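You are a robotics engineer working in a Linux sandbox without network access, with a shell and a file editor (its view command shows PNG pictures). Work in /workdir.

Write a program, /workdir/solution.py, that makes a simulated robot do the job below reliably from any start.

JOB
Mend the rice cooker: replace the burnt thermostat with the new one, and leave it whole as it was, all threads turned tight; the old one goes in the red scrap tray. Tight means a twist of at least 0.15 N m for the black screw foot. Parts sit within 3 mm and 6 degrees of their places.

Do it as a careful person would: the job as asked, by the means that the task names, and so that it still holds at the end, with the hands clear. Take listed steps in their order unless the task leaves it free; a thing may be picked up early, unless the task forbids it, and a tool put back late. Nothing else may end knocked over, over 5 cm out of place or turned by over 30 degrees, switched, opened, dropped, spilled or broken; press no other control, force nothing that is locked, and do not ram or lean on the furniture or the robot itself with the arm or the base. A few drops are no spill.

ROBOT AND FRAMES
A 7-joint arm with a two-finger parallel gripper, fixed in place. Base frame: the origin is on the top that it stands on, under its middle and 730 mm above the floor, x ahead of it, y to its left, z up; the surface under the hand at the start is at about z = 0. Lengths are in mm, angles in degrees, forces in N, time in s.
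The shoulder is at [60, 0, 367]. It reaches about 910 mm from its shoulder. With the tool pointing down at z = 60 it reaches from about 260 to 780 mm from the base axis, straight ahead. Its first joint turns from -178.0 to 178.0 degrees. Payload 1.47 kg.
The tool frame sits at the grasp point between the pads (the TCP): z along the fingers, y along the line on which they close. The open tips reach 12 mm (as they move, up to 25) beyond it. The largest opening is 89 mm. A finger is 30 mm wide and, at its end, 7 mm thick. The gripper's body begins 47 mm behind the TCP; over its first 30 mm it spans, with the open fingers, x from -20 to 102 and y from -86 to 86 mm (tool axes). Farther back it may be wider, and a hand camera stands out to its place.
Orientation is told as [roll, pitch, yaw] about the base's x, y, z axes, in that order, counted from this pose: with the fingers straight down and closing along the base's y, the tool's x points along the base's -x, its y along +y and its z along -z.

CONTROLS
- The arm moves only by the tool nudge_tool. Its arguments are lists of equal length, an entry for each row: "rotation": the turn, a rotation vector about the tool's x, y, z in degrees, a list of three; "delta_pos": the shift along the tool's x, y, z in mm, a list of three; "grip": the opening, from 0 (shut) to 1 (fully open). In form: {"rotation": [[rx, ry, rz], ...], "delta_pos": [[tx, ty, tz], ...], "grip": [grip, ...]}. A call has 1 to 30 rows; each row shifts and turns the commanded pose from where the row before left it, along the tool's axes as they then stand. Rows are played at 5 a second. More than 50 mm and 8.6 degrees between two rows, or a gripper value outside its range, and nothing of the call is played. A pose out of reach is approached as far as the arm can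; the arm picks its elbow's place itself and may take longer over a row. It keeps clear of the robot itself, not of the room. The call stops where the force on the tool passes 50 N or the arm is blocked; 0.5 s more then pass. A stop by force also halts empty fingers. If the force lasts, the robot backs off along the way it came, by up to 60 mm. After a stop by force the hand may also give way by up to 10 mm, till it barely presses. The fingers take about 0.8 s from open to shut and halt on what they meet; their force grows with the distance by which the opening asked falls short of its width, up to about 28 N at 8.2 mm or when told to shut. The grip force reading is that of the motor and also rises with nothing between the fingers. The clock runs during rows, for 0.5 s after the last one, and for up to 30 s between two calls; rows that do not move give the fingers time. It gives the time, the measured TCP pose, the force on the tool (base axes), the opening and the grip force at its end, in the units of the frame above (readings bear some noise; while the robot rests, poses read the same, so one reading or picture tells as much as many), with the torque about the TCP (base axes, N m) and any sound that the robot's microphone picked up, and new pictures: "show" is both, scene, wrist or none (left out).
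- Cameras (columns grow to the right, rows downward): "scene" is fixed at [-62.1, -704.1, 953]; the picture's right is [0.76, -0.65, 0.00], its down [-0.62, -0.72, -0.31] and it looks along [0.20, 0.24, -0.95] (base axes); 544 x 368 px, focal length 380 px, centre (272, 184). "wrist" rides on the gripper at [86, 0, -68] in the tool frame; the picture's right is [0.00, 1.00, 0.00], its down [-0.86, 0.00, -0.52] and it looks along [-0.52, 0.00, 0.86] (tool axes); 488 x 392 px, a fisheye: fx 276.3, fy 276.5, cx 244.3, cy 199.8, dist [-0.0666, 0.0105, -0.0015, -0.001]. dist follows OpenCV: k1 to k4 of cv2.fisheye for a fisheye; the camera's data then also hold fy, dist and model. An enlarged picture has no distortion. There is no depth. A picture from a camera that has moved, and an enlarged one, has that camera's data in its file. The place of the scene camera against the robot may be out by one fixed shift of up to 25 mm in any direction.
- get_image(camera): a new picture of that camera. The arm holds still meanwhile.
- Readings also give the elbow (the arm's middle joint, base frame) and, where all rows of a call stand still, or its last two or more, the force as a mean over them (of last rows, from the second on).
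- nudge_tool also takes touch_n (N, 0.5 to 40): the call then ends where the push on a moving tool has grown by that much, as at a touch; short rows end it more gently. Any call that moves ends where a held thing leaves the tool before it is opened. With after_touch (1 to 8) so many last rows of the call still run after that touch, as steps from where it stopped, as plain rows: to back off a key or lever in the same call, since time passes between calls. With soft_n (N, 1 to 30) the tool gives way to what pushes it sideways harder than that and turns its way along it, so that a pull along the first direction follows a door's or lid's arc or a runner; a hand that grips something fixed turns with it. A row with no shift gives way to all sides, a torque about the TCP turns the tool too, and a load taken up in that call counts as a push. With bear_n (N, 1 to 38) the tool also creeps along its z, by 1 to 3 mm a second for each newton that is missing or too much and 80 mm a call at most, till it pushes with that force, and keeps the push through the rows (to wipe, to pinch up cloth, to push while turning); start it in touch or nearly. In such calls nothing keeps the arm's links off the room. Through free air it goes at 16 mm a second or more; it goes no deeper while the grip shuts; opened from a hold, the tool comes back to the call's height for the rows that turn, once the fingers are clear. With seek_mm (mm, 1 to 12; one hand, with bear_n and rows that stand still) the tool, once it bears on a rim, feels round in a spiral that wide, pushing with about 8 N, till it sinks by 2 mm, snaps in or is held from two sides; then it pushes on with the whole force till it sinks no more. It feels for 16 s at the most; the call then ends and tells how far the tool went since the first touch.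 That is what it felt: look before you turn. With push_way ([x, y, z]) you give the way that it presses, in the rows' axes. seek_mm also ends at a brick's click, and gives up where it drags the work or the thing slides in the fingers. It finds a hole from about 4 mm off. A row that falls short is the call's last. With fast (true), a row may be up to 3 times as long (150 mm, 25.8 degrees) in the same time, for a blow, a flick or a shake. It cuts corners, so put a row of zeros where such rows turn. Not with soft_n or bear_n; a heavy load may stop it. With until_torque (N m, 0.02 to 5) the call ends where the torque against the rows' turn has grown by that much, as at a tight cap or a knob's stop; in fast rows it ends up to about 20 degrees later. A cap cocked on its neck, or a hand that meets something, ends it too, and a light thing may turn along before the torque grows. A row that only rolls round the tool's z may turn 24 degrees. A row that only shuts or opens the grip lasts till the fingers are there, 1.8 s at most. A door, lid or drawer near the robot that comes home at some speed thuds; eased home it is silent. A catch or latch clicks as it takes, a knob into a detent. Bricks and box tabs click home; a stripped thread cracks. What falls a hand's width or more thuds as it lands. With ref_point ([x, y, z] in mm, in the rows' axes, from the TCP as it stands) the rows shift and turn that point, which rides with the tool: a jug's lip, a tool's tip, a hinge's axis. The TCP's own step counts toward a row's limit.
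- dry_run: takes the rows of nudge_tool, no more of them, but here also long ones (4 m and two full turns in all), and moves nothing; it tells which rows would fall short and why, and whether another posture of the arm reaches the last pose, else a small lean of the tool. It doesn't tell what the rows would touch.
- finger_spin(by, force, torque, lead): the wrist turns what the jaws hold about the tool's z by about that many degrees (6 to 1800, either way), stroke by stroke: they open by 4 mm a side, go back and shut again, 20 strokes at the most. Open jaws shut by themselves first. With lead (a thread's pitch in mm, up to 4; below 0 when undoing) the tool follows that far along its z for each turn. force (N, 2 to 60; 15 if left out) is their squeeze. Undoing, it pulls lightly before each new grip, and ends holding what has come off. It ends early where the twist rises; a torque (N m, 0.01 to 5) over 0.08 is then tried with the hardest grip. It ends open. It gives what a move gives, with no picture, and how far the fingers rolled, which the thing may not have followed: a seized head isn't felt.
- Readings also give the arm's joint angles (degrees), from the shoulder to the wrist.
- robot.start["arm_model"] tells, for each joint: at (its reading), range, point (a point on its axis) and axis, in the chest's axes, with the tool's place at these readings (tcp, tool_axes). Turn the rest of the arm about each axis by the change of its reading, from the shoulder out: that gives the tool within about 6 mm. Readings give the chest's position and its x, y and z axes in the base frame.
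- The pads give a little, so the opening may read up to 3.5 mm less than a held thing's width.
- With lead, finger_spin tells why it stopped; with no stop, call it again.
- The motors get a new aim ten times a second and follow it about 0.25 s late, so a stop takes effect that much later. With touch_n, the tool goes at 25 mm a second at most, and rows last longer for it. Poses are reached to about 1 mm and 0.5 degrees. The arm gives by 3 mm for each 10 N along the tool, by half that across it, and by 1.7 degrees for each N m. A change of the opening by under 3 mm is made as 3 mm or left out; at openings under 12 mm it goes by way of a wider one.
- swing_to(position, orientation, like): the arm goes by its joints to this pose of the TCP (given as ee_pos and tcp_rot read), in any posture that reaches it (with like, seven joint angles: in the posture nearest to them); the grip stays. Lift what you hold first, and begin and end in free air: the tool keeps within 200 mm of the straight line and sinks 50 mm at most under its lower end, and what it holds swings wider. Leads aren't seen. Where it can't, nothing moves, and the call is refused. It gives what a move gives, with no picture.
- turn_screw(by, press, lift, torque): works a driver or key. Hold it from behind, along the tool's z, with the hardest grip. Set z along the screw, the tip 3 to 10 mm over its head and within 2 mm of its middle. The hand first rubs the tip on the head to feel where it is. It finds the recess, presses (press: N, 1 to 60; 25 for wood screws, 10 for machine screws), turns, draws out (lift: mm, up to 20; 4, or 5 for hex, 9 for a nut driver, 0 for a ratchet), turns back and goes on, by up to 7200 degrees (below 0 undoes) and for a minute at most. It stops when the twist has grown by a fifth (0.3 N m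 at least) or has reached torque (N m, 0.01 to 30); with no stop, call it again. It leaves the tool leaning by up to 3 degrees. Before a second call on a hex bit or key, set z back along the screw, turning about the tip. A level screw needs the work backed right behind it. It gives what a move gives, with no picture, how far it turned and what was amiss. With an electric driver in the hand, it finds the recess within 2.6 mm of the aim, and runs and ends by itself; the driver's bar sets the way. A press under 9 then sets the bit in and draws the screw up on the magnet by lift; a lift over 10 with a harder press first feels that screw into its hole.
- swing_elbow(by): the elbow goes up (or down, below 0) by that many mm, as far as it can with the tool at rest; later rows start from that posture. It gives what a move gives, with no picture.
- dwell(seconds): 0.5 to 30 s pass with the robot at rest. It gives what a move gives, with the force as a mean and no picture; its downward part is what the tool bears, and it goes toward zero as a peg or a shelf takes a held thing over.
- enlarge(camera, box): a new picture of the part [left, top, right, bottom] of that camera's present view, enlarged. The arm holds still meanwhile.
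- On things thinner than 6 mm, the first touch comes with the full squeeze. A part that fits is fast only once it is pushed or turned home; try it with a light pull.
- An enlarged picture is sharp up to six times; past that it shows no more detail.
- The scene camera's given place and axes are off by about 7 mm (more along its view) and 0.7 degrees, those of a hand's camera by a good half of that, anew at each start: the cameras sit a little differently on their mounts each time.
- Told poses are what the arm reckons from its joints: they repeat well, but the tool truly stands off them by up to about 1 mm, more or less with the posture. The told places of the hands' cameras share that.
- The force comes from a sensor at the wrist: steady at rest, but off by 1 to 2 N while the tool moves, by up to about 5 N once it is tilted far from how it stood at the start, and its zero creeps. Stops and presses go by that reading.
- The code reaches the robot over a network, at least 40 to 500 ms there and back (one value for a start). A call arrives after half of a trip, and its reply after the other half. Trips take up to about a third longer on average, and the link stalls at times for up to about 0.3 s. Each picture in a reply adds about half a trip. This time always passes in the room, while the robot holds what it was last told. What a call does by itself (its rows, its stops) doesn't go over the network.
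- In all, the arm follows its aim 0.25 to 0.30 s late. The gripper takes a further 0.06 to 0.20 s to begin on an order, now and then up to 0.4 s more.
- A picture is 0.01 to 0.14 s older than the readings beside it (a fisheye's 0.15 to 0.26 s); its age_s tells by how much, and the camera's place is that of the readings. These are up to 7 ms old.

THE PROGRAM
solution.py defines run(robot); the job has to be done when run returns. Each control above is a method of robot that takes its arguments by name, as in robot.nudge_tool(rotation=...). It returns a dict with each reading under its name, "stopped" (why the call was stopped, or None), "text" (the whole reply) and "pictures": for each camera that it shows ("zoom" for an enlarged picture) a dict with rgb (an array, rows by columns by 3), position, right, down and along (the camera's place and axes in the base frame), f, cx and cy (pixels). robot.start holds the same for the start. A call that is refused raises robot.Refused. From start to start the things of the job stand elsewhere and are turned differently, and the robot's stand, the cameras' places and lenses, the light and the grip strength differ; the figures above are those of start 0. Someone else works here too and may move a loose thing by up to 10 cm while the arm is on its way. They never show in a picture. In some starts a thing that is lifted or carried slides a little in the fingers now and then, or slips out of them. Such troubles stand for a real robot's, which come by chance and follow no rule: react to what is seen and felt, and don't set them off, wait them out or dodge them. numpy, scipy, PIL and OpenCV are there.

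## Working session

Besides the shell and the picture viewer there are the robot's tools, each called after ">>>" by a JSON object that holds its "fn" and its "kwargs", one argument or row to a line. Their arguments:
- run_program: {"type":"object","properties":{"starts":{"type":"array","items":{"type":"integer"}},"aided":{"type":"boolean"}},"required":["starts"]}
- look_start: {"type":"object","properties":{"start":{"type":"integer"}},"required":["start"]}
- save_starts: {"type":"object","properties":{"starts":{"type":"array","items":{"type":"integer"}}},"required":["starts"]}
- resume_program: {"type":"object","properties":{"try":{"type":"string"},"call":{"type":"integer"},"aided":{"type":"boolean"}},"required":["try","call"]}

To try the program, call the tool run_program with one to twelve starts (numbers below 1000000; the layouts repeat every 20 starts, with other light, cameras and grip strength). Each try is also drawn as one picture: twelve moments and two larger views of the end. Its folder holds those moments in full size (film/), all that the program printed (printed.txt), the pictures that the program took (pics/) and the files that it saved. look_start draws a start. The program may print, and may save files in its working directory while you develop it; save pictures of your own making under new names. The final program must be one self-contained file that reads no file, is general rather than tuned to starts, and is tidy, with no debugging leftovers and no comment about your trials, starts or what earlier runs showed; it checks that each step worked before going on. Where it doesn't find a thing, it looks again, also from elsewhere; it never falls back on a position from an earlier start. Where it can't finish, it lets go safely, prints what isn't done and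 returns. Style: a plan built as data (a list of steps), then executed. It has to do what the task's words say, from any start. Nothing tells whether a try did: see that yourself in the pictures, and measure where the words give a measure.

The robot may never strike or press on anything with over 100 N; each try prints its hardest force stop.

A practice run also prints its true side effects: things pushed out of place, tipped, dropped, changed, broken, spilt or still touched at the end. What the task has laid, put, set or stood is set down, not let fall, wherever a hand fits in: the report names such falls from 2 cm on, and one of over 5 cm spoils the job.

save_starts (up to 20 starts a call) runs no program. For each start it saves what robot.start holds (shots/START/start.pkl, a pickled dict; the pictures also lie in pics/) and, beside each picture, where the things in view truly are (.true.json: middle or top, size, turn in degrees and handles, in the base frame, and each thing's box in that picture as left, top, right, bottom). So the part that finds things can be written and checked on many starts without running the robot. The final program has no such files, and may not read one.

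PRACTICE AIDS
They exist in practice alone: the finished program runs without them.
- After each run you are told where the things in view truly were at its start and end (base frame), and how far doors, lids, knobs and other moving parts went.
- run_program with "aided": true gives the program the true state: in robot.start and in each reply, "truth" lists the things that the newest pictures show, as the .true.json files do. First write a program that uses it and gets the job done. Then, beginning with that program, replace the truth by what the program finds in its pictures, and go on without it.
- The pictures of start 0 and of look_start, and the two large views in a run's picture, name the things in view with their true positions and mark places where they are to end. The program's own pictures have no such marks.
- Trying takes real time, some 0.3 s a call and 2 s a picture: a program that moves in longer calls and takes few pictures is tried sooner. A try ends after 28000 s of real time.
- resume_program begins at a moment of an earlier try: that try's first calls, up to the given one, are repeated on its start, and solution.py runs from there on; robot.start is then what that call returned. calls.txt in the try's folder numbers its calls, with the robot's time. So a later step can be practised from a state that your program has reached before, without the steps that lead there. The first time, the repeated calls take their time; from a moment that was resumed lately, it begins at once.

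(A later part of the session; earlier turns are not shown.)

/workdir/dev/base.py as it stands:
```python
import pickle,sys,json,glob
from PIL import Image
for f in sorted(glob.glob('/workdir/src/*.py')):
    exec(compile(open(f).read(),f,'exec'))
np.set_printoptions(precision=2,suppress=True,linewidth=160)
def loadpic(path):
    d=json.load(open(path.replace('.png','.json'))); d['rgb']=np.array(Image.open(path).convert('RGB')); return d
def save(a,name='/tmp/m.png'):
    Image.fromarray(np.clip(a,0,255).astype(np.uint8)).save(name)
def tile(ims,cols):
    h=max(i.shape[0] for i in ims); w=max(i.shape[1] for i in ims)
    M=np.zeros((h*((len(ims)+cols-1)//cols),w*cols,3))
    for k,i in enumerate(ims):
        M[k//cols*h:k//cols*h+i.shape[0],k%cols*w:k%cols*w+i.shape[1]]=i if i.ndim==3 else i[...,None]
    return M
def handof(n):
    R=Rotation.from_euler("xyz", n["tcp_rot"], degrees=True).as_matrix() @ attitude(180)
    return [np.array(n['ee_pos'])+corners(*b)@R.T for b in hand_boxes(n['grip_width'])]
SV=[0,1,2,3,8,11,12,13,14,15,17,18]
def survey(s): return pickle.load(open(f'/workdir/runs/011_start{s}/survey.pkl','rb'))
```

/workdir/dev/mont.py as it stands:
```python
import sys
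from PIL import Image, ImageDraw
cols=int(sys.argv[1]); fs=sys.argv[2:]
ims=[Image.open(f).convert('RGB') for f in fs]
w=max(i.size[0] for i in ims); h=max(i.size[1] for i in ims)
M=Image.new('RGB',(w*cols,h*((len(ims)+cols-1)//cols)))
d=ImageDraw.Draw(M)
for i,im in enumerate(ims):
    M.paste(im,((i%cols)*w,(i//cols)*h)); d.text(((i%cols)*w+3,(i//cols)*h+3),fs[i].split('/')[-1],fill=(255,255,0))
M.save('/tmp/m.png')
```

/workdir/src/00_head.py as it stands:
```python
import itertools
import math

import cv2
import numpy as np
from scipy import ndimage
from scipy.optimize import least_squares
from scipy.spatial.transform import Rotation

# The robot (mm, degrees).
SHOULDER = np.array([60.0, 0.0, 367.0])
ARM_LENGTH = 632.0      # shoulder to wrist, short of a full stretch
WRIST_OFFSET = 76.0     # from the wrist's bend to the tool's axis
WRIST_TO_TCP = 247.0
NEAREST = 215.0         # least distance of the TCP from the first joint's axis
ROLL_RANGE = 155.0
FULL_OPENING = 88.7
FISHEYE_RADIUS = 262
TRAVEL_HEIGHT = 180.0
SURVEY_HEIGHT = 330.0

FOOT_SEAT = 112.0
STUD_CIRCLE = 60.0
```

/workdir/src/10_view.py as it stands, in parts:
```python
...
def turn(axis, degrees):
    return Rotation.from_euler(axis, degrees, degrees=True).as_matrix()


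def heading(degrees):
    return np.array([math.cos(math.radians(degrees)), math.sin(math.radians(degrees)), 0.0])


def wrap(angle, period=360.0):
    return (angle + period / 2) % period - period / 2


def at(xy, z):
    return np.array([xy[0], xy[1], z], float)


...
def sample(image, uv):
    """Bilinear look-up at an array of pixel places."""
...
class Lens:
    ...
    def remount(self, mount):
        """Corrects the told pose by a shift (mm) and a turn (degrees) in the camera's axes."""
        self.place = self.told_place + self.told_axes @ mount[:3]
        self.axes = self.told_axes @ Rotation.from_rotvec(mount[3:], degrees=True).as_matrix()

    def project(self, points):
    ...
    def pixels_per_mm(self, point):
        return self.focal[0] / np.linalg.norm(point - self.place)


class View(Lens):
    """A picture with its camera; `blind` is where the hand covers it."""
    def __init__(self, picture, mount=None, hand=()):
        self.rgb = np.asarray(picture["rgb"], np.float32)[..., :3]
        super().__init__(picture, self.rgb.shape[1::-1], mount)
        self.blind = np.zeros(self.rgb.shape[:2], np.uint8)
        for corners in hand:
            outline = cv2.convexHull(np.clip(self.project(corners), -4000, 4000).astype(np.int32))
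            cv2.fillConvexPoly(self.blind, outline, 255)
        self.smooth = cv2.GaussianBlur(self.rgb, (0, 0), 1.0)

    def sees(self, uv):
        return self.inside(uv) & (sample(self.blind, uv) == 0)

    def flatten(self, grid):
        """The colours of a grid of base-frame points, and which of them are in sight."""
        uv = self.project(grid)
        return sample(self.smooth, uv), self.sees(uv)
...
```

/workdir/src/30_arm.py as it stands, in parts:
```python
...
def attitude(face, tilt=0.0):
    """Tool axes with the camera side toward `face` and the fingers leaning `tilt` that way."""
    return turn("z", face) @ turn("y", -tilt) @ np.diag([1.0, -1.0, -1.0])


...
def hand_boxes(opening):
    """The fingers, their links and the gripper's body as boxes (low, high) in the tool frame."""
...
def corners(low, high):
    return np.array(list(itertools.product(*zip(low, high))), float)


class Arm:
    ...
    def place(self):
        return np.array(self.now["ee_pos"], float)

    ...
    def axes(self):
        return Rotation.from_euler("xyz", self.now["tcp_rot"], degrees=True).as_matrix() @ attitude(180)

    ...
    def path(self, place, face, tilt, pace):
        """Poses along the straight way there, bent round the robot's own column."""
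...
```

View /tmp/m.png

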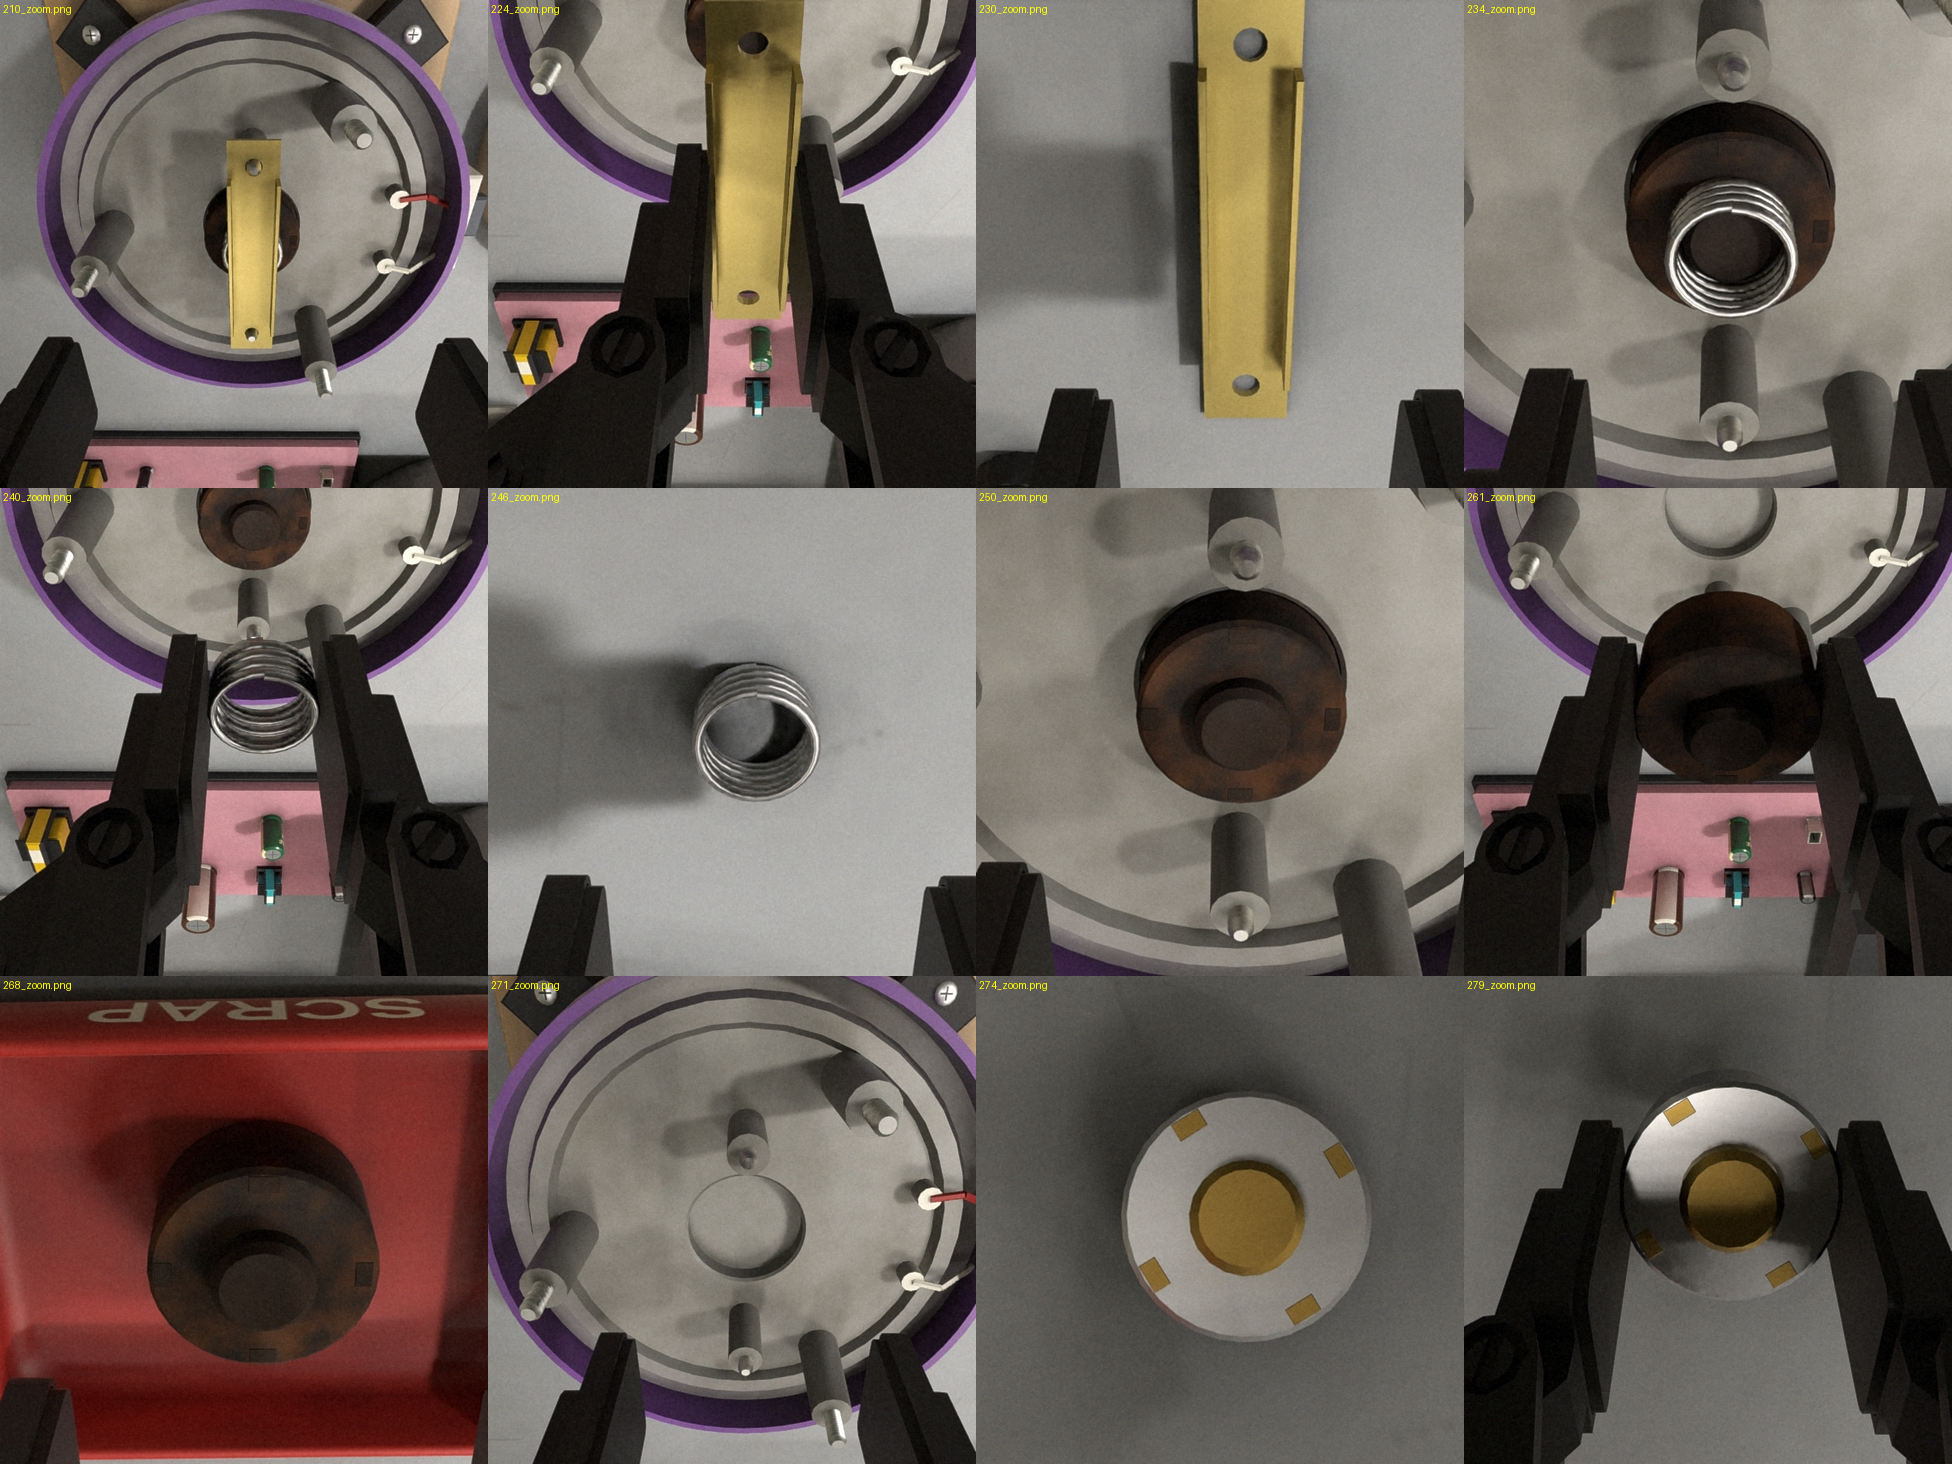

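```bash
cd /workdir && cat > src/20_fit.py <<'E'


# ---------------------------------------------------------------- fitting shapes to pictures


class Pose:
    """A place with axes."""

    def __init__(self, place, axes=np.eye(3)):
        self.place, self.axes = np.array(place, float), axes

    def __matmul__(self, other):
        return Pose(self.carry(other.place), self.axes @ other.axes)

    def carry(self, points):
        return self.place + np.asarray(points, float) @ self.axes.T

    def inverse(self):
        return Pose(-self.place @ self.axes, self.axes.T)

    def moved(self, by):
        return Pose(self.place + by, self.axes)

    @property
    def yaw(self):
        return math.degrees(math.atan2(self.axes[1, 0], self.axes[0, 0]))

    @property
    def lean(self):
        return math.degrees(math.acos(min(1.0, self.axes[2, 2])))


def upright(xy, z, yaw=0.0):
    return Pose(at(xy, z), turn("z", yaw))


def ring(radius, z, sign=0, centre=(0, 0), count=40):
    """Edge rows (point, direction, sign); sign 1 says that the inside is the darker."""
    angle = np.arange(count) * 2 * math.pi / count
    cos, sin, one = np.cos(angle), np.sin(angle), np.ones(count)
    return np.column_stack([centre[0] + radius * cos, centre[1] + radius * sin, z * one, -sin, cos, 0 * one, sign * one])


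def line(start, end, sign=0, spacing=3.0):
    start, end = np.array(start, float), np.array(end, float)
    length = np.linalg.norm(end - start)
    count = max(1, round(length / spacing))
    return np.array([[*(start + (k + 0.5) / count * (end - start)), *(end - start) / length, sign] for k in range(count)])


def oblong(x0, x1, y0, y1, z, sign=0, yaw=0.0, spacing=3.0):
    points = np.array([[x0, y0, z], [x1, y0, z], [x1, y1, z], [x0, y1, z]]) @ turn("z", yaw).T
    return np.vstack([line(points[k - 1], points[k], sign, spacing) for k in range(4)])


class Shape:
    """A part's edges, with the upright drums (x, y, radius, low, high) and boxes that can hide them."""

    def __init__(self, edges, drums=(), boxes=(), flanks=()):
        self.edges, self.drums, self.boxes, self.flanks = np.vstack(edges), drums, boxes, flanks

    def seen_from(self, eye):
        rows = [self.edges]
        for radius, low, high, sign in self.flanks:
            if math.hypot(*eye[:2]) > 1.5 * radius:
                toward = math.degrees(math.atan2(eye[1], eye[0]))
                aside = math.degrees(math.acos(radius / math.hypot(*eye[:2])))
                left, right = radius * heading(toward - aside), radius * heading(toward + aside)
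                rows += [line(at(left, high), at(left, low), sign), line(at(right, low), at(right, high), sign)]
        rows = np.vstack(rows)
        ray = eye - rows[:, :3]
        ray /= np.linalg.norm(ray, axis=1, keepdims=True)
        probe = rows[:, None, :3] + ray[:, None] * np.geomspace(1, 40, 14)[:, None]
        hidden = np.zeros(probe.shape[:2], bool)
        for x, y, radius, low, high in self.drums:
            hidden |= (np.hypot(probe[..., 0] - x, probe[..., 1] - y) < radius) & (low < probe[..., 2]) & (probe[..., 2] < high)
        for low, high in self.boxes:
            hidden |= np.all((probe > low) & (probe < high), axis=-1)
        return rows[~hidden.any(1)]


def trace(rows, pose, view):
    """Where edges fall in a picture, and their normals there (toward the brighter side)."""
    uv = view.project(pose.carry(rows[:, :3]))
    along = view.project(pose.carry(rows[:, :3] + 0.1 * rows[:, 3:6])) - uv
    along /= np.linalg.norm(along, axis=1, keepdims=True) + 1e-9
    return uv, np.column_stack([-along[:, 1], along[:, 0]])


def nearest_edges(shape, pose, view, reach):
    """Matches the shape's edges with the picture's, up to `reach` mm away."""
    rows = shape.seen_from(pose.inverse().carry(view.place))
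    uv, normal = trace(rows, pose, view)
    span = max(2.5, reach * view.pixels_per_mm(pose.place))
    offsets = np.arange(-math.ceil(span) - 1, math.ceil(span) + 1.1, 0.5)
    across = uv[:, None] + offsets[:, None] * normal[:, None]
    keep = view.sees(across).all(1)
    rows, uv, normal, across = rows[keep], uv[keep], normal[keep], across[keep]
    if not len(rows):
        return rows[:, :3], uv, normal, np.zeros(0)
    side = 1.5 * normal[:, None, ::-1] * [1, -1]
    profile = sum(sample(view.tone, across + k * side) for k in (-1, 0, 1)) / 3
    slope = profile[:, 2:] - profile[:, :-2]
    steep = np.sqrt((slope ** 2).mean(-1)) * (rows[:, 6:7] * slope.sum(-1) >= 0)
    crest = (steep[:, 1:-1] >= steep[:, :-2]) & (steep[:, 1:-1] > steep[:, 2:])
    merit = crest * np.sqrt(steep[:, 1:-1]) * np.exp(-(offsets[2:-2] / span) ** 2)
    best, each = merit.argmax(1), np.arange(len(rows))
    before, top, after = (steep[each, best + k] for k in range(3))
    offset = offsets[best + 2] + np.clip(0.25 * (after - before) / (2 * top - before - after + 1e-6), -0.5, 0.5)
    weight = crest[each, best] * top ** 2 / (top ** 2 + view.grain ** 2)
    return rows[:, :3], uv + offset[:, None] * normal, normal, weight


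def fit(shape, pose, views, freedom, reaches=(3, 2, 1, 0.6), frame=np.eye(3), mount=None):
    """Refines a pose; `freedom` is the likely error of its shift and turn along the frame's axes.

    Returns the pose and the share of its edges that the pictures bear out. A `mount` is refined along, in place.
    """
    freedom = np.concatenate([freedom, np.zeros(6) if mount is None else MOUNT_PLAY])
    free, first_mount = freedom > 0, None if mount is None else mount.copy()

    def apply(x):
        change = np.zeros(12)
        change[free] = x * freedom[free]
        if mount is not None:
            mount[:] = first_mount + change[6:]
            for view in views:
                view.remount(mount)
        turned = Rotation.from_rotvec(frame @ change[3:6], degrees=True).as_matrix()
        return Pose(pose.place + frame @ change[:3], turned @ pose.axes)

    def gaps(x):
        trial = apply(x)
        return np.concatenate([((view.project(trial.carry(points)) - found) * normal).sum(1) / view.slack(trial.place)
                               for view, (points, found, normal, _) in zip(views, matches)])

    x = np.zeros(free.sum())
    for reach in reaches:
        matches = [nearest_edges(shape, apply(x), view, reach) for view in views]
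        weights = np.concatenate([match[3] for match in matches])
        if len(weights) < 12:
            return pose, 0.0
        for width in (3 * reach, 2 * reach, 1.5 * reach, 1.5 * reach):
            gap = gaps(x)
            slopes = np.column_stack([(gaps(x + step) - gap) / 0.01 for step in 0.01 * np.eye(len(x))])
            trust = 0.5 * weights / (1 + (gap / max(1.0, width)) ** 2) ** 2
            x -= np.linalg.solve(slopes.T @ (trust[:, None] * slopes) + np.eye(len(x)), slopes.T @ (trust * gap) + x)
    share = float(np.mean(weights * (np.abs(gaps(x)) < 1.3)))
    return apply(x), share
E
python - <<'E'
import re
p='/workdir/src/10_view.py'
s=open(p).read()
s=s.replace('''        self.smooth = cv2.GaussianBlur(self.rgb, (0, 0), 1.0)
''','''        self.smooth = cv2.GaussianBlur(self.rgb, (0, 0), 1.0)
        self.tone = np.sqrt(self.smooth + 4)
        self.grain = 3 * float(np.median(np.sqrt((np.diff(self.tone, axis=1) ** 2).mean(-1)))) + 0.01

    def slack(self, point):
        """How many pixels an edge may lie off its shape."""
        return max(0.8, 0.3 * self.pixels_per_mm(point))
''')
open(p,'w').write(s)
p='/workdir/src/00_head.py'
s=open(p).read()
s=s.replace("FOOT_SEAT =","MOUNT_PLAY = np.array([4, 4, 4, 0.5, 0.5, 0.5])\n\nFOOT_SEAT =")
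open(p,'w').write(s)
E
cat > src/25_shapes.py <<'E'


STUDS = [STUD_CIRCLE * heading(k)[:2] for k in (0, 120, 240)]
SLOTS = [oblong(34, 48, -1, 1, 23, 1, yaw, spacing=4.5) for yaw in range(0, 360, 15)]
KNOB = (0, 0, 20.5, 23, 37.5)
CLOSED_SHELL = Shape(SLOTS, drums=[KNOB] + [(x, y, 15.5, 22, 43) for x, y in STUDS])
E
cat >> dev/base.py <<'E'
def draw(view,shape,pose,scale=1,img=None,col=(255,0,0)):
    img=cv2.resize(view.rgb,None,fx=scale,fy=scale,interpolation=cv2.INTER_CUBIC) if img is None else img
    rows=shape.seen_from(pose.inverse().carry(view.place)); uv,n=trace(rows,pose,view)
    ok=view.sees(uv)
    for p,q,o,s in zip(uv,n,ok,rows[:,6]):
        p=(p+0.5)*scale-0.5
        cv2.circle(img,(int(round(p[0]*16)),int(round(p[1]*16))),18,col if o else (0,90,255),-1,cv2.LINE_AA,4)
    return img
E
cat > /tmp/a.py <<'E'
exec(open('/workdir/dev/base.py').read())
import time
for s in SV:
    saved,start=survey(s)
    T=[t for t in saved[0][1]['truth'] if 'shell' in t['name']][0]
    F=np.mean([t['centre'] for t in saved[0][1]['truth'] if 'screw foot' in t['name']],0)
    vs=[View(saved[i][0],hand=handof(saved[i][1])) for i in (1,3,5,6,7,8)]
    p0=upright(T['centre'],89,T['yaw']+90)
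    t0=time.time()
    # each view by itself
    out=[]
    for v in vs:
        best=max((fit(CLOSED_SHELL,p0.moved([dx,dy,0]),[v],[5,5,0,0,0,3]) for dx in (-4,0,4) for dy in (-4,0,4)),key=lambda r:r[1])
        out.append(best)
    # solve mount from the single fits
    def res(x):
        r=[]
        for v,(p,q) in zip(vs,out):
            v.remount(np.zeros(6)); a=v.project(p.carry(CLOSED_SHELL.edges[::9,:3]))
            v.remount(x[:6]); b=v.project(upright(x[6:8],89,x[8]).carry(CLOSED_SHELL.edges[::9,:3]))
            r.append((a-b).ravel())
        return np.concatenate(r+[x[:6]/MOUNT_PLAY*3])
    x=least_squares(res,[0]*6+[*p0.place[:2],p0.yaw]).x; res(x)
    mount=x[:6].copy()
    p,q=fit(CLOSED_SHELL,upright(x[6:8],89,x[8]),vs,[5,5,0,0,0,3],mount=mount,reaches=(2,1,.6,.6))
    each=[fit(CLOSED_SHELL,p,[v],[5,5,0,0,0,3],reaches=(1,.6))for v in vs]
    print(s,T['foot_top_z'],np.array([o[1] for o in out]),'mount',mount,'err',(p.place-F)[:2],round(wrap(p.yaw-p0.yaw),2),round(q,2),'each',np.array([np.linalg.norm(e[0].place-p.place) for e in each]),round(time.time()-t0,1))
E
python /tmp/a.py
```

```text
0 [89.0, 126.0] [1.   0.99 1.   0.93 1.   0.99] mount [-3.64 -0.68  0.96 -0.32 -0.3  -0.01] err [ 0.84 -1.18] -0.1 0.99 each [0.2  0.24 0.2  0.15 0.21 0.15] 0.7
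1 [89.0, 126.0] [1.   1.   1.   0.98 1.   1.  ] mount [-0.98 -0.67 -0.33  0.16 -0.05  0.03] err [0.11 0.06] 0.07 0.98 each [0.1  0.11 0.04 0.14 0.22 0.15] 0.7
2 [89.0, 126.0] [0.77 0.76 0.76 0.78 0.79 0.78] mount [-3.84 -5.26  4.7  -0.07 -0.13 -0.07] err [ 0.01 -0.31] -0.38 0.99 each [0.1  0.09 0.07 0.21 0.14 0.21] 0.7
3 [89.0, 126.0] [1.   1.   1.   0.97 1.   0.98] mount [ 1.75  1.9   0.8  -0.23  0.21 -0.01] err [-0.09  0.03] 0.17 0.98 each [0.06 0.08 0.05 0.15 0.08 0.2 ] 0.6
8 [89.0, 126.0] [0.76 0.76 0.76 0.77 0.77 0.78] mount [ 3.13 -3.91  5.11  0.05  0.16 -0.1 ] err [-0.32 -0.06] 0.19 0.97 each [0.16 0.43 0.14 0.24 0.18 0.09] 0.7
11 [89.0, 126.0] [1. 1. 1. 1. 1. 1.] mount [ 0.59 -3.06 -1.54  0.12 -0.06  0.27] err [ 0.46 -0.28] -0.21 1.0 each [0.06 0.31 0.22 0.07 0.16 0.26] 0.6
12 [89.0, 126.0] [0.87 0.82 0.87 0.78 0.77 0.77] mount [-0.86 -1.7  -7.33 -0.36  0.2   0.23] err [0.37 0.02] 0.13 1.0 each [0.18 0.15 0.13 0.04 0.07 0.07] 0.6
13 [89.0, 126.0] [1.   0.99 0.98 0.76 0.89 0.78] mount [ 0.95 -2.6   0.09  0.25  0.05  0.15] err [0.33 0.39] -0.17 0.99 each [0.21 0.34 0.34 0.2  0.08 0.38] 0.6
14 [89.0, 126.0] [0.87 0.87 0.89 0.76 0.76 0.77] mount [ 1.03  2.94  6.81 -0.11  0.34  0.06] err [-0.27  0.12] -0.26 0.98 each [0.09 0.08 0.03 0.09 0.07 0.11] 0.7
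15 [89.0, 126.0] [0.99 0.99 0.99 0.99 0.99 0.19] mount [ 0.91 -8.11 -4.06 -0.12  0.24 -0.18] err [0.76 0.49] 0.41 0.98 each [0.1  0.02 0.11 0.15 0.05 0.13] 0.7
17 [89.0, 126.0] [0.98 0.98 0.98 0.87 0.89 0.93] mount [-0.25 -1.13 -3.45  0.15 -0.2  -0.03] err [ 0.72 -0.82] -0.11 0.97 each [0.19 0.19 0.23 0.34 0.09 0.23] 0.6
18 [89.0, 126.0] [0.87 0.84 0.9  0.76 0.77 0.76] mount [ 0.77 -3.14  2.41  0.2  -0.46 -0.06] err [-0.05  0.21] 0.07 0.99 each [0.21 0.18 0.14 0.34 0.07 0.24] 0.7
```

```bash
cd /workdir && python dev/mont.py 4 runs/006_start0/pics/{085,205,218,220}_zoom.png runs/008_start0/pics/{303,320,327,350}_zoom.png runs/009_start0/pics/{365,372,383,389}_zoom.png
```

```text
(no output)
```

View /tmp/m.png

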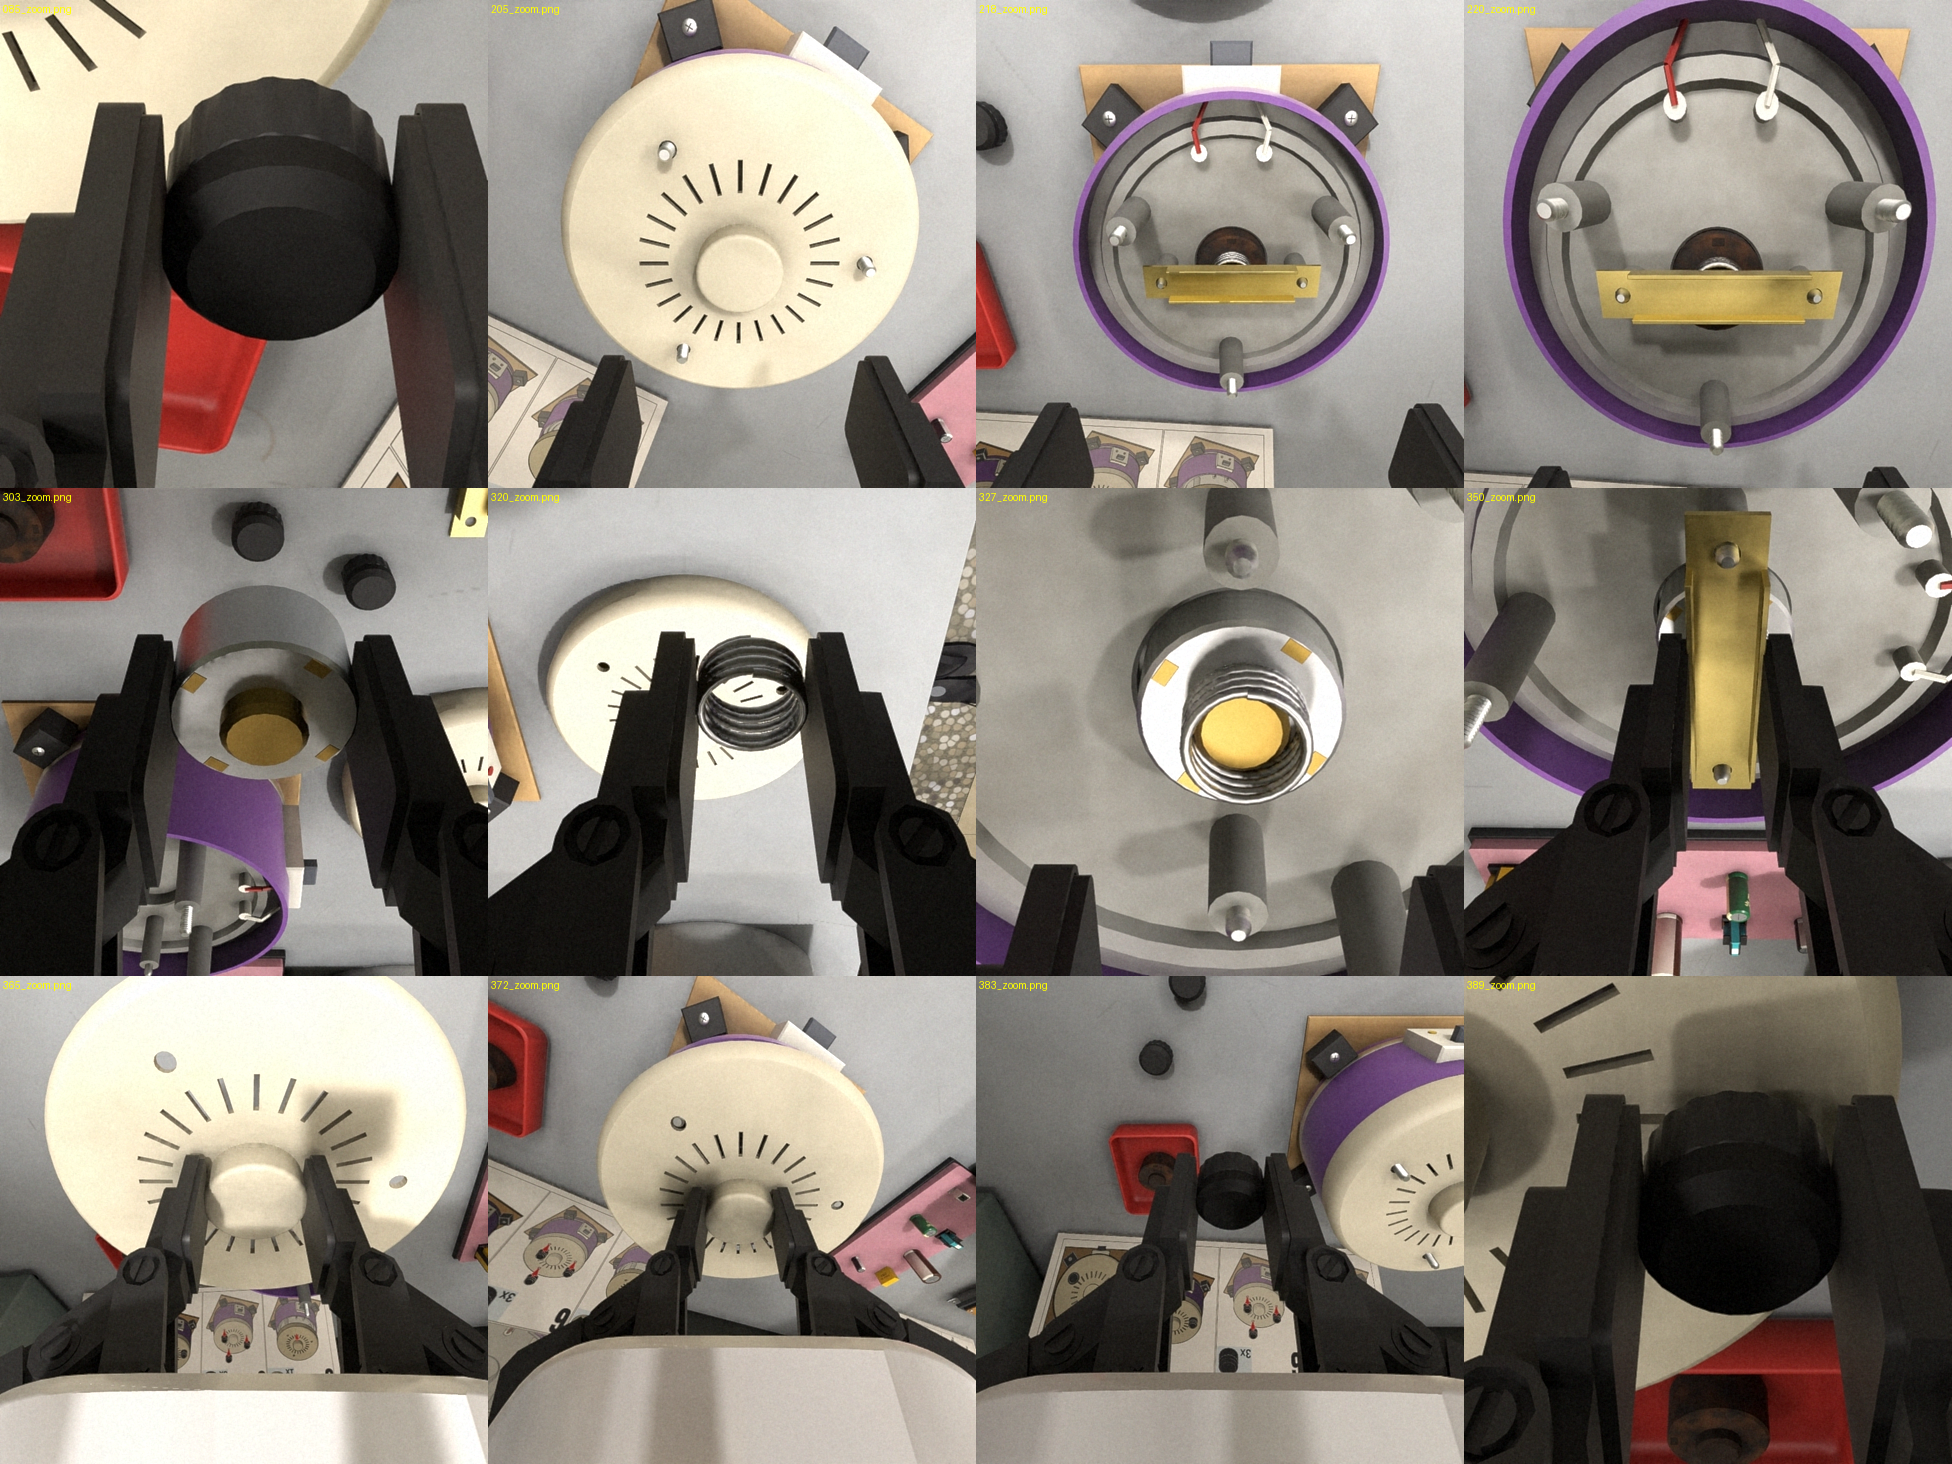

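```bash
cd /workdir && cat > src/25_shapes.py <<'E'


STUDS = [STUD_CIRCLE * heading(k)[:2] for k in (0, 120, 240)]
SLOTS = [oblong(34, 48, -1, 1, 23, 1, yaw, spacing=4.5) for yaw in range(0, 360, 15)]
HOLES = [ring(3.75, 23, 0, stud, 16) for stud in STUDS]
KNOB = (0, 0, 20.5, 23, 37.5)
CLOSED_SHELL = Shape(SLOTS, drums=[KNOB] + [(x, y, 15.5, 22, 43) for x, y in STUDS])
SHELL = Shape(SLOTS + HOLES, drums=[KNOB])
FOOT = Shape([ring(14, 0, 1), ring(14, 16), ring(11, 19)], drums=[(0, 0, 13.8, 0, 16), (0, 0, 10.8, 0, 19)], flanks=[(14, 0, 16, 1)])
TABS = [oblong(15.5, 19, -2.5, 2.5, 22, 0, yaw, spacing=1.7) for yaw in range(0, 360, 90)]
THERMOSTAT = Shape([ring(20, 0), ring(20, 21), ring(9.5, 22), ring(8, 27)] + TABS,
                   drums=[(0, 0, 19.8, 0, 21), (0, 0, 9.3, 22, 25.5)], flanks=[(20, 0, 21, 0)])
SPRING = Shape([ring(12.5, 1), ring(12.5, 11), ring(10.5, 11)], drums=[(0, 0, 12.2, 0, 10.5)], flanks=[(12.5, 1, 11, 0)])
BRIDGE = Shape([oblong(-46, 46, -9, 9, 2), ring(3, 2, 0, (36, 0), 12), ring(3, 2, 0, (-36, 0), 12),
                line((-32, -9, 9), (32, -9, 9)), line((-32, 9, 9), (32, 9, 9))],
               boxes=[((-32, -9, 0), (32, -7, 9)), ((-32, 7, 0), (32, 9, 9))])
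E
cat >> dev/base.py <<'E'
M0=np.array([-3.64,-0.68,0.96,-0.32,-0.3,-0.01]); C0=np.array([217.84,-381.18])
def _he():
    st=pickle.load(open('/workdir/shots/0/start.pkl','rb')); w=st['pictures']['wrist']
    T=Pose(st['ee_pos'],Rotation.from_euler("xyz", st["tcp_rot"], degrees=True).as_matrix() @ attitude(180))
    return T.inverse()@Pose(w['position'],np.array([w['right'],w['down'],w['along']]).T)
HE=_he()
def toolof(w): return Pose(w['position'],np.array([w['right'],w['down'],w['along']]).T)@HE.inverse()
def pv(name,width=88,mount=M0):
    r,n=name.split('/'); d=loadpic(glob.glob(f'/workdir/runs/{r}_start0/pics/{n}_*.png')[0]); T=toolof(d)
    v=View(d,mount,[T.carry(corners(*b)) for b in hand_boxes(width)]); v.tool=T; return v
def hit(v,uv,z):
    r=least_squares(lambda x:v.project(at(x,z))-uv,v.place[:2]+v.axes[:2,2]*100); return r.x
E
cat > /tmp/a.py <<'E'
exec(open('/workdir/dev/base.py').read())
ims=[]
def show(v,shape,p,free=[2,2,0,0,0,0],crop=None,frame=np.eye(3)):
    q,s=fit(shape,p,[v],free,frame=frame); print(q.place,round(q.yaw,1),round(q.lean,1),round(s,2),'intool',(v.tool.inverse()@q).place)
    v.rgb=255*(v.rgb/255)**0.7
    uv=v.project(q.carry([0,0,8])); h=int(crop*v.pixels_per_mm(q.place)); k=320/h
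    im=draw(v,shape,q,k)
    ims.append(cv2.getRectSubPix(im,(640,640),tuple(float(c) for c in (uv+.5)*k)))
v=pv('006/085',27); show(v,FOOT,Pose(v.tool.carry([0,0,27.5])),[2,2,2,0,0,0],24)
v=pv('007/250',52); show(v,THERMOSTAT,upright(C0,64),crop=30)
v=pv('008/303',39.5); show(v,THERMOSTAT,upright(v.tool.place,v.tool.place[2]-34,40),[2,2,2,0,0,10],crop=30)
v=pv('007/246',40); show(v,SPRING,upright(hit(v,[268,257],11),0),crop=20)
v=pv('007/234',40); show(v,SPRING,upright(C0,86),crop=20)
v=pv('006/220',88); show(v,BRIDGE,upright(C0,99,90),[2,2,0,0,0,2],crop=50)
save(tile(ims,3))
E
python /tmp/a.py
```

```text
[ 277.56 -382.19  167.35] 0.0 0.0 0.9 intool [-2.14 -0.14 32.89]
[ 217.69 -380.65   64.  ] 0.0 0.0 0.59 intool [ -0.42  -0.82 105.36]
[ 152.41 -643.78  155.61] 37.7 0.0 0.51 intool [-0.55  0.02 35.27]
[ -29.97 -561.25    0.  ] 0.0 0.0 0.75 intool [ 0.96 -0.19 89.69]
[ 217.59 -380.09   86.  ] 0.0 0.0 0.67 intool [ 0.02 -0.97 83.08]
[ 217.49 -380.     99.  ] 90.3 0.0 0.78 intool [49.51  1.11 70.83]
```

View /tmp/m.png

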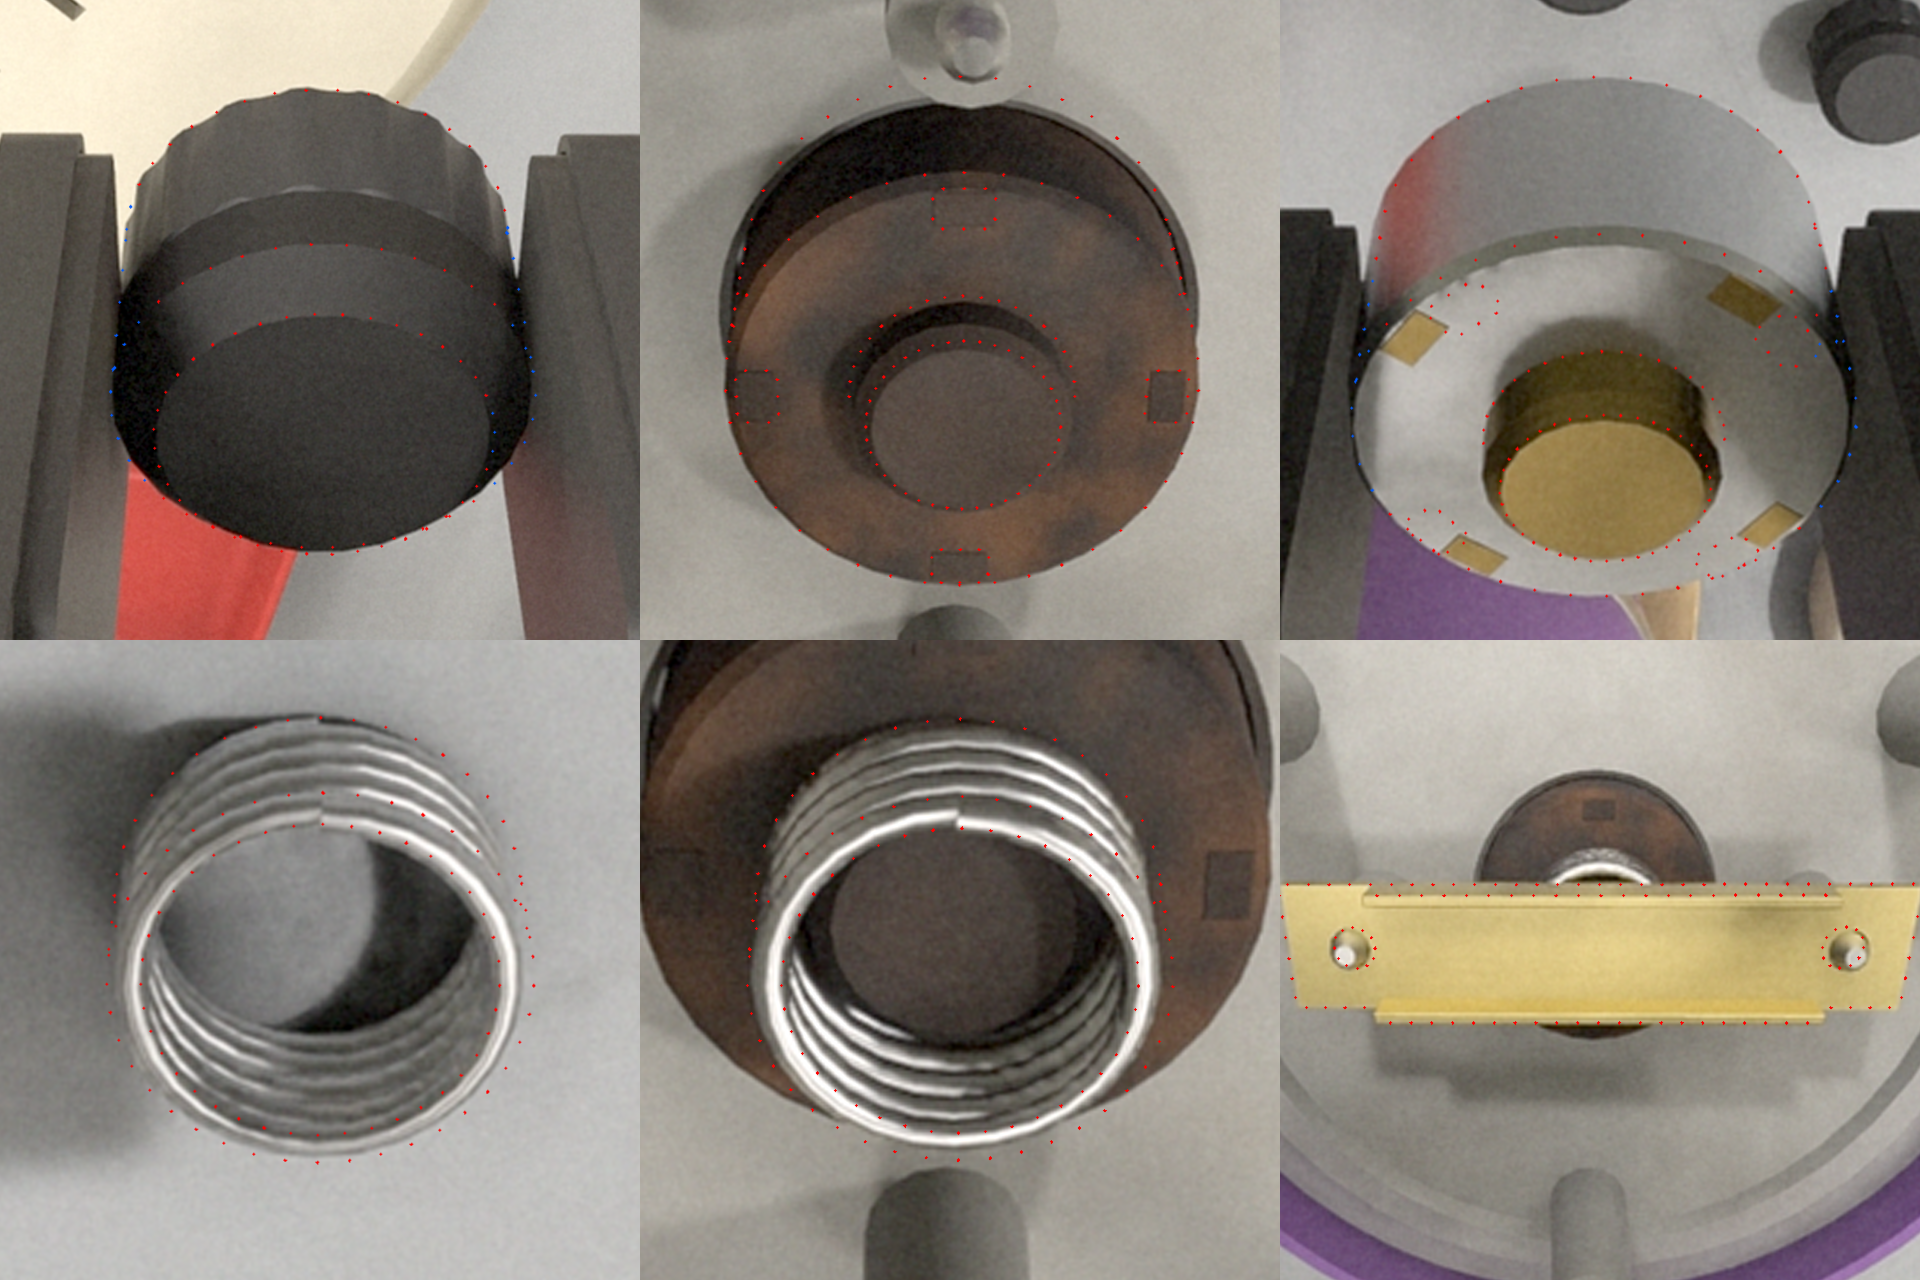

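```bash
cd /workdir && cat >> dev/base.py <<'E'
def calib(s):
    import os
    fn=f'/tmp/cal{s}.pkl'
    saved,start=survey(s)
    vs=[View(saved[i][0],hand=handof(saved[i][1])) for i in (1,3,5,6,7,8)]
    if not os.path.exists(fn):
        T=[t for t in saved[0][1]['truth'] if 'shell' in t['name']][0]
        p0=upright(T['centre'],89,T['yaw']+90)
        out=[max((fit(CLOSED_SHELL,p0.moved([dx,dy,0]),[v],[5,5,5,0,0,3]) for dx in (-8,-4,0,4,8) for dy in (-8,-4,0,4,8)),key=lambda r:r[1]) for v in vs]
        def res(x):
            r=[]
            for v,(p,q) in zip(vs,out):
                v.remount(np.zeros(6)); a=v.project(p.carry(CLOSED_SHELL.edges[::9,:3]))
                v.remount(x[:6]); b=v.project(upright(x[6:8],89,x[8]).carry(CLOSED_SHELL.edges[::9,:3]))
                r.append((a-b).ravel())
            return np.concatenate(r+[x[:6]/MOUNT_PLAY*3])
        x=least_squares(res,[0]*6+[*p0.place[:2],p0.yaw]).x; res(x)
        mount=x[:6].copy()
        p,q=fit(CLOSED_SHELL,upright(x[6:8],89,x[8]),vs,[5,5,0,0,0,3],mount=mount,reaches=(2,1,.6,.6))
        pickle.dump((mount,p.place,p.yaw),open(fn,'wb'))
    mount,place,yaw=pickle.load(open(fn,'rb'))
    for v in vs: v.remount(mount)
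    return saved,start,vs,mount,upright(place,89,yaw)
E
cat > /tmp/a.py <<'E'
exec(open('/workdir/dev/base.py').read())
def refine(rings,drums,cases,sig=None,iters=4):
    rings=np.array(rings,float); r0=rings.copy()
    for it in range(iters):
        shape=Shape([ring(r,z,s) for r,z,s in rings],drums=drums)
        data=[]
        for k,(vs,p,fr) in enumerate(cases):
            if any(fr): p,_=fit(shape,p,vs,fr,reaches=(1,.6)); cases[k]=(vs,p,fr)
            for v in vs:
                pts,found,n,w=nearest_edges(shape,p,v,0.8 if it<2 else 0.5)
                idx=np.argmin(np.hypot(np.hypot(pts[:,0],pts[:,1])[:,None]-rings[:,0],pts[:,2:3]-rings[:,1]),1)
                data.append((v,p,pts,found,n,w,idx))
        def res(x):
            x=x.reshape(-1,2); out=[]
            for v,p,pts,found,n,w,idx in data:
                q=pts.copy(); q[:,:2]*=(x[idx,0]/rings[idx,0])[:,None]; q[:,2]=x[idx,1]
                out.append(((v.project(p.carry(q))-found)*n).sum(1)/v.pixels_per_mm(p.place)/0.2*np.sqrt(w))
            return np.concatenate(out+[(x-r0[:,:2]).ravel()/0.5])
        rings[:,:2]=least_squares(res,rings[:,:2].ravel(),loss='cauchy').x.reshape(-1,2)
    print(rings.tolist() and np.round(rings,2).tolist(),[round(float(np.mean(np.concatenate([d[5][d[6]==i] for d in data]))),2) for i in range(len(rings))])
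    for c in cases[:12]: print('   ',c[1].place)
cases=[];c2=[]
for s in SV[:6]:
    saved,start,vs,mount,p=calib(s)
    for st in STUDS: cases.append((vs[3:],Pose(p.carry(at(st,23))),[0]*6))
    c2.append((vs,p,[0]*6))
refine([(14,0,1),(14,16,0),(11,19,0)],[(0,0,13.5,0,15.5),(0,0,10.5,0,18.5)],cases[:],iters=4) 
refine([(87,18,0),(19,37,0),(81,23,0)],[(0,0,85,0,17),(0,0,18,0,36)]+[(x, y, 15.5, 22, 43) for x, y in STUDS],c2)
print('thermo')
cases=[([pv('007/250',52)],upright(C0,64),[2,2,0,0,0,0])]
v=pv('007/274',52); cases.append(([v],upright(hit(v,[270,242],22),0),[2,2,0,0,0,0]))
for n in ('008/293','008/309'):
    print(n,pv(n).tool.place)
v=pv('008/303',39.5); cases.append(([v],upright((152.4,-643.8),155.6),[2,2,2,0,0,0]))
v=pv('008/309',52); cases.append(([v],upright(C0,64),[2,2,0,0,0,0]))
v=pv('007/268',52); cases.append(([v],upright(hit(v,[266,316],31),4),[2,2,0,0,0,0]))
refine([(20,0,0),(20,21,0),(19,22,0),(9,22,0),(9,25.5,0),(7.5,27,0)],[(0,0,19.7,0,20.8),(0,0,8.7,22,25.3)],cases)
E
python /tmp/a.py
```

```text
[[13.43, 0.5, 1.0], [13.34, 15.77, 0.0], [10.53, 19.08, 0.0]] [0.99, 0.93, 0.88]
    [ 277.84 -381.26  112.  ]
    [ 187.92 -329.17  112.  ]
    [ 187.77 -433.09  112.  ]
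    [480.04 277.06 112.  ]
    [428.19 187.   112.  ]
    [532.11 187.13 112.  ]
    [ 327.  -230.7  112. ]
    [ 237.34 -178.15  112.  ]
    [ 236.67 -282.07  112.  ]
    [534.88 -72.75 112.  ]
    [434.58 -99.94 112.  ]
    [ 508.27 -173.21  112.  ]
[[86.12, 16.74, 0.0], [19.44, 35.5, 0.0], [80.12, 23.8, 0.0]] [0.9, 0.92, 0.76]
    [ 217.84 -381.17   89.  ]
    [480.11 217.06  89.  ]
    [ 267.   -230.31   89.  ]
    [ 492.58 -115.3    89.  ]
    [ 216.69 -280.06   89.  ]
    [592.12 214.05  89.  ]
thermo
008/293 [ 153.6  -648.25  116.18]
008/309 [ 216.93 -380.18   99.25]
[[20.01, 1.29, 0.0], [20.02, 20.59, 0.0], [19.07, 21.72, 0.0], [9.1, 21.99, 0.0], [8.96, 25.68, 0.0], [7.52, 27.21, 0.0]] [0.74, 0.86, 0.85, 0.88, 0.84, 0.86]
    [ 217.7  -380.44   64.  ]
    [ 179.53 -781.22    0.  ]
    [ 152.69 -645.26  156.89]
    [ 217.39 -380.72   64.  ]
    [ 276.43 -612.86    4.  ]
```

```bash
cd /workdir && cat > /tmp/a.py <<'E'
exec(open('/workdir/dev/base.py').read())
ims=[]
for s in SV:
    saved,start=survey(s); ims.append(saved[2][0]['rgb'])
save(tile(ims,4))
E
python /tmp/a.py
```

```text
(no output)
```

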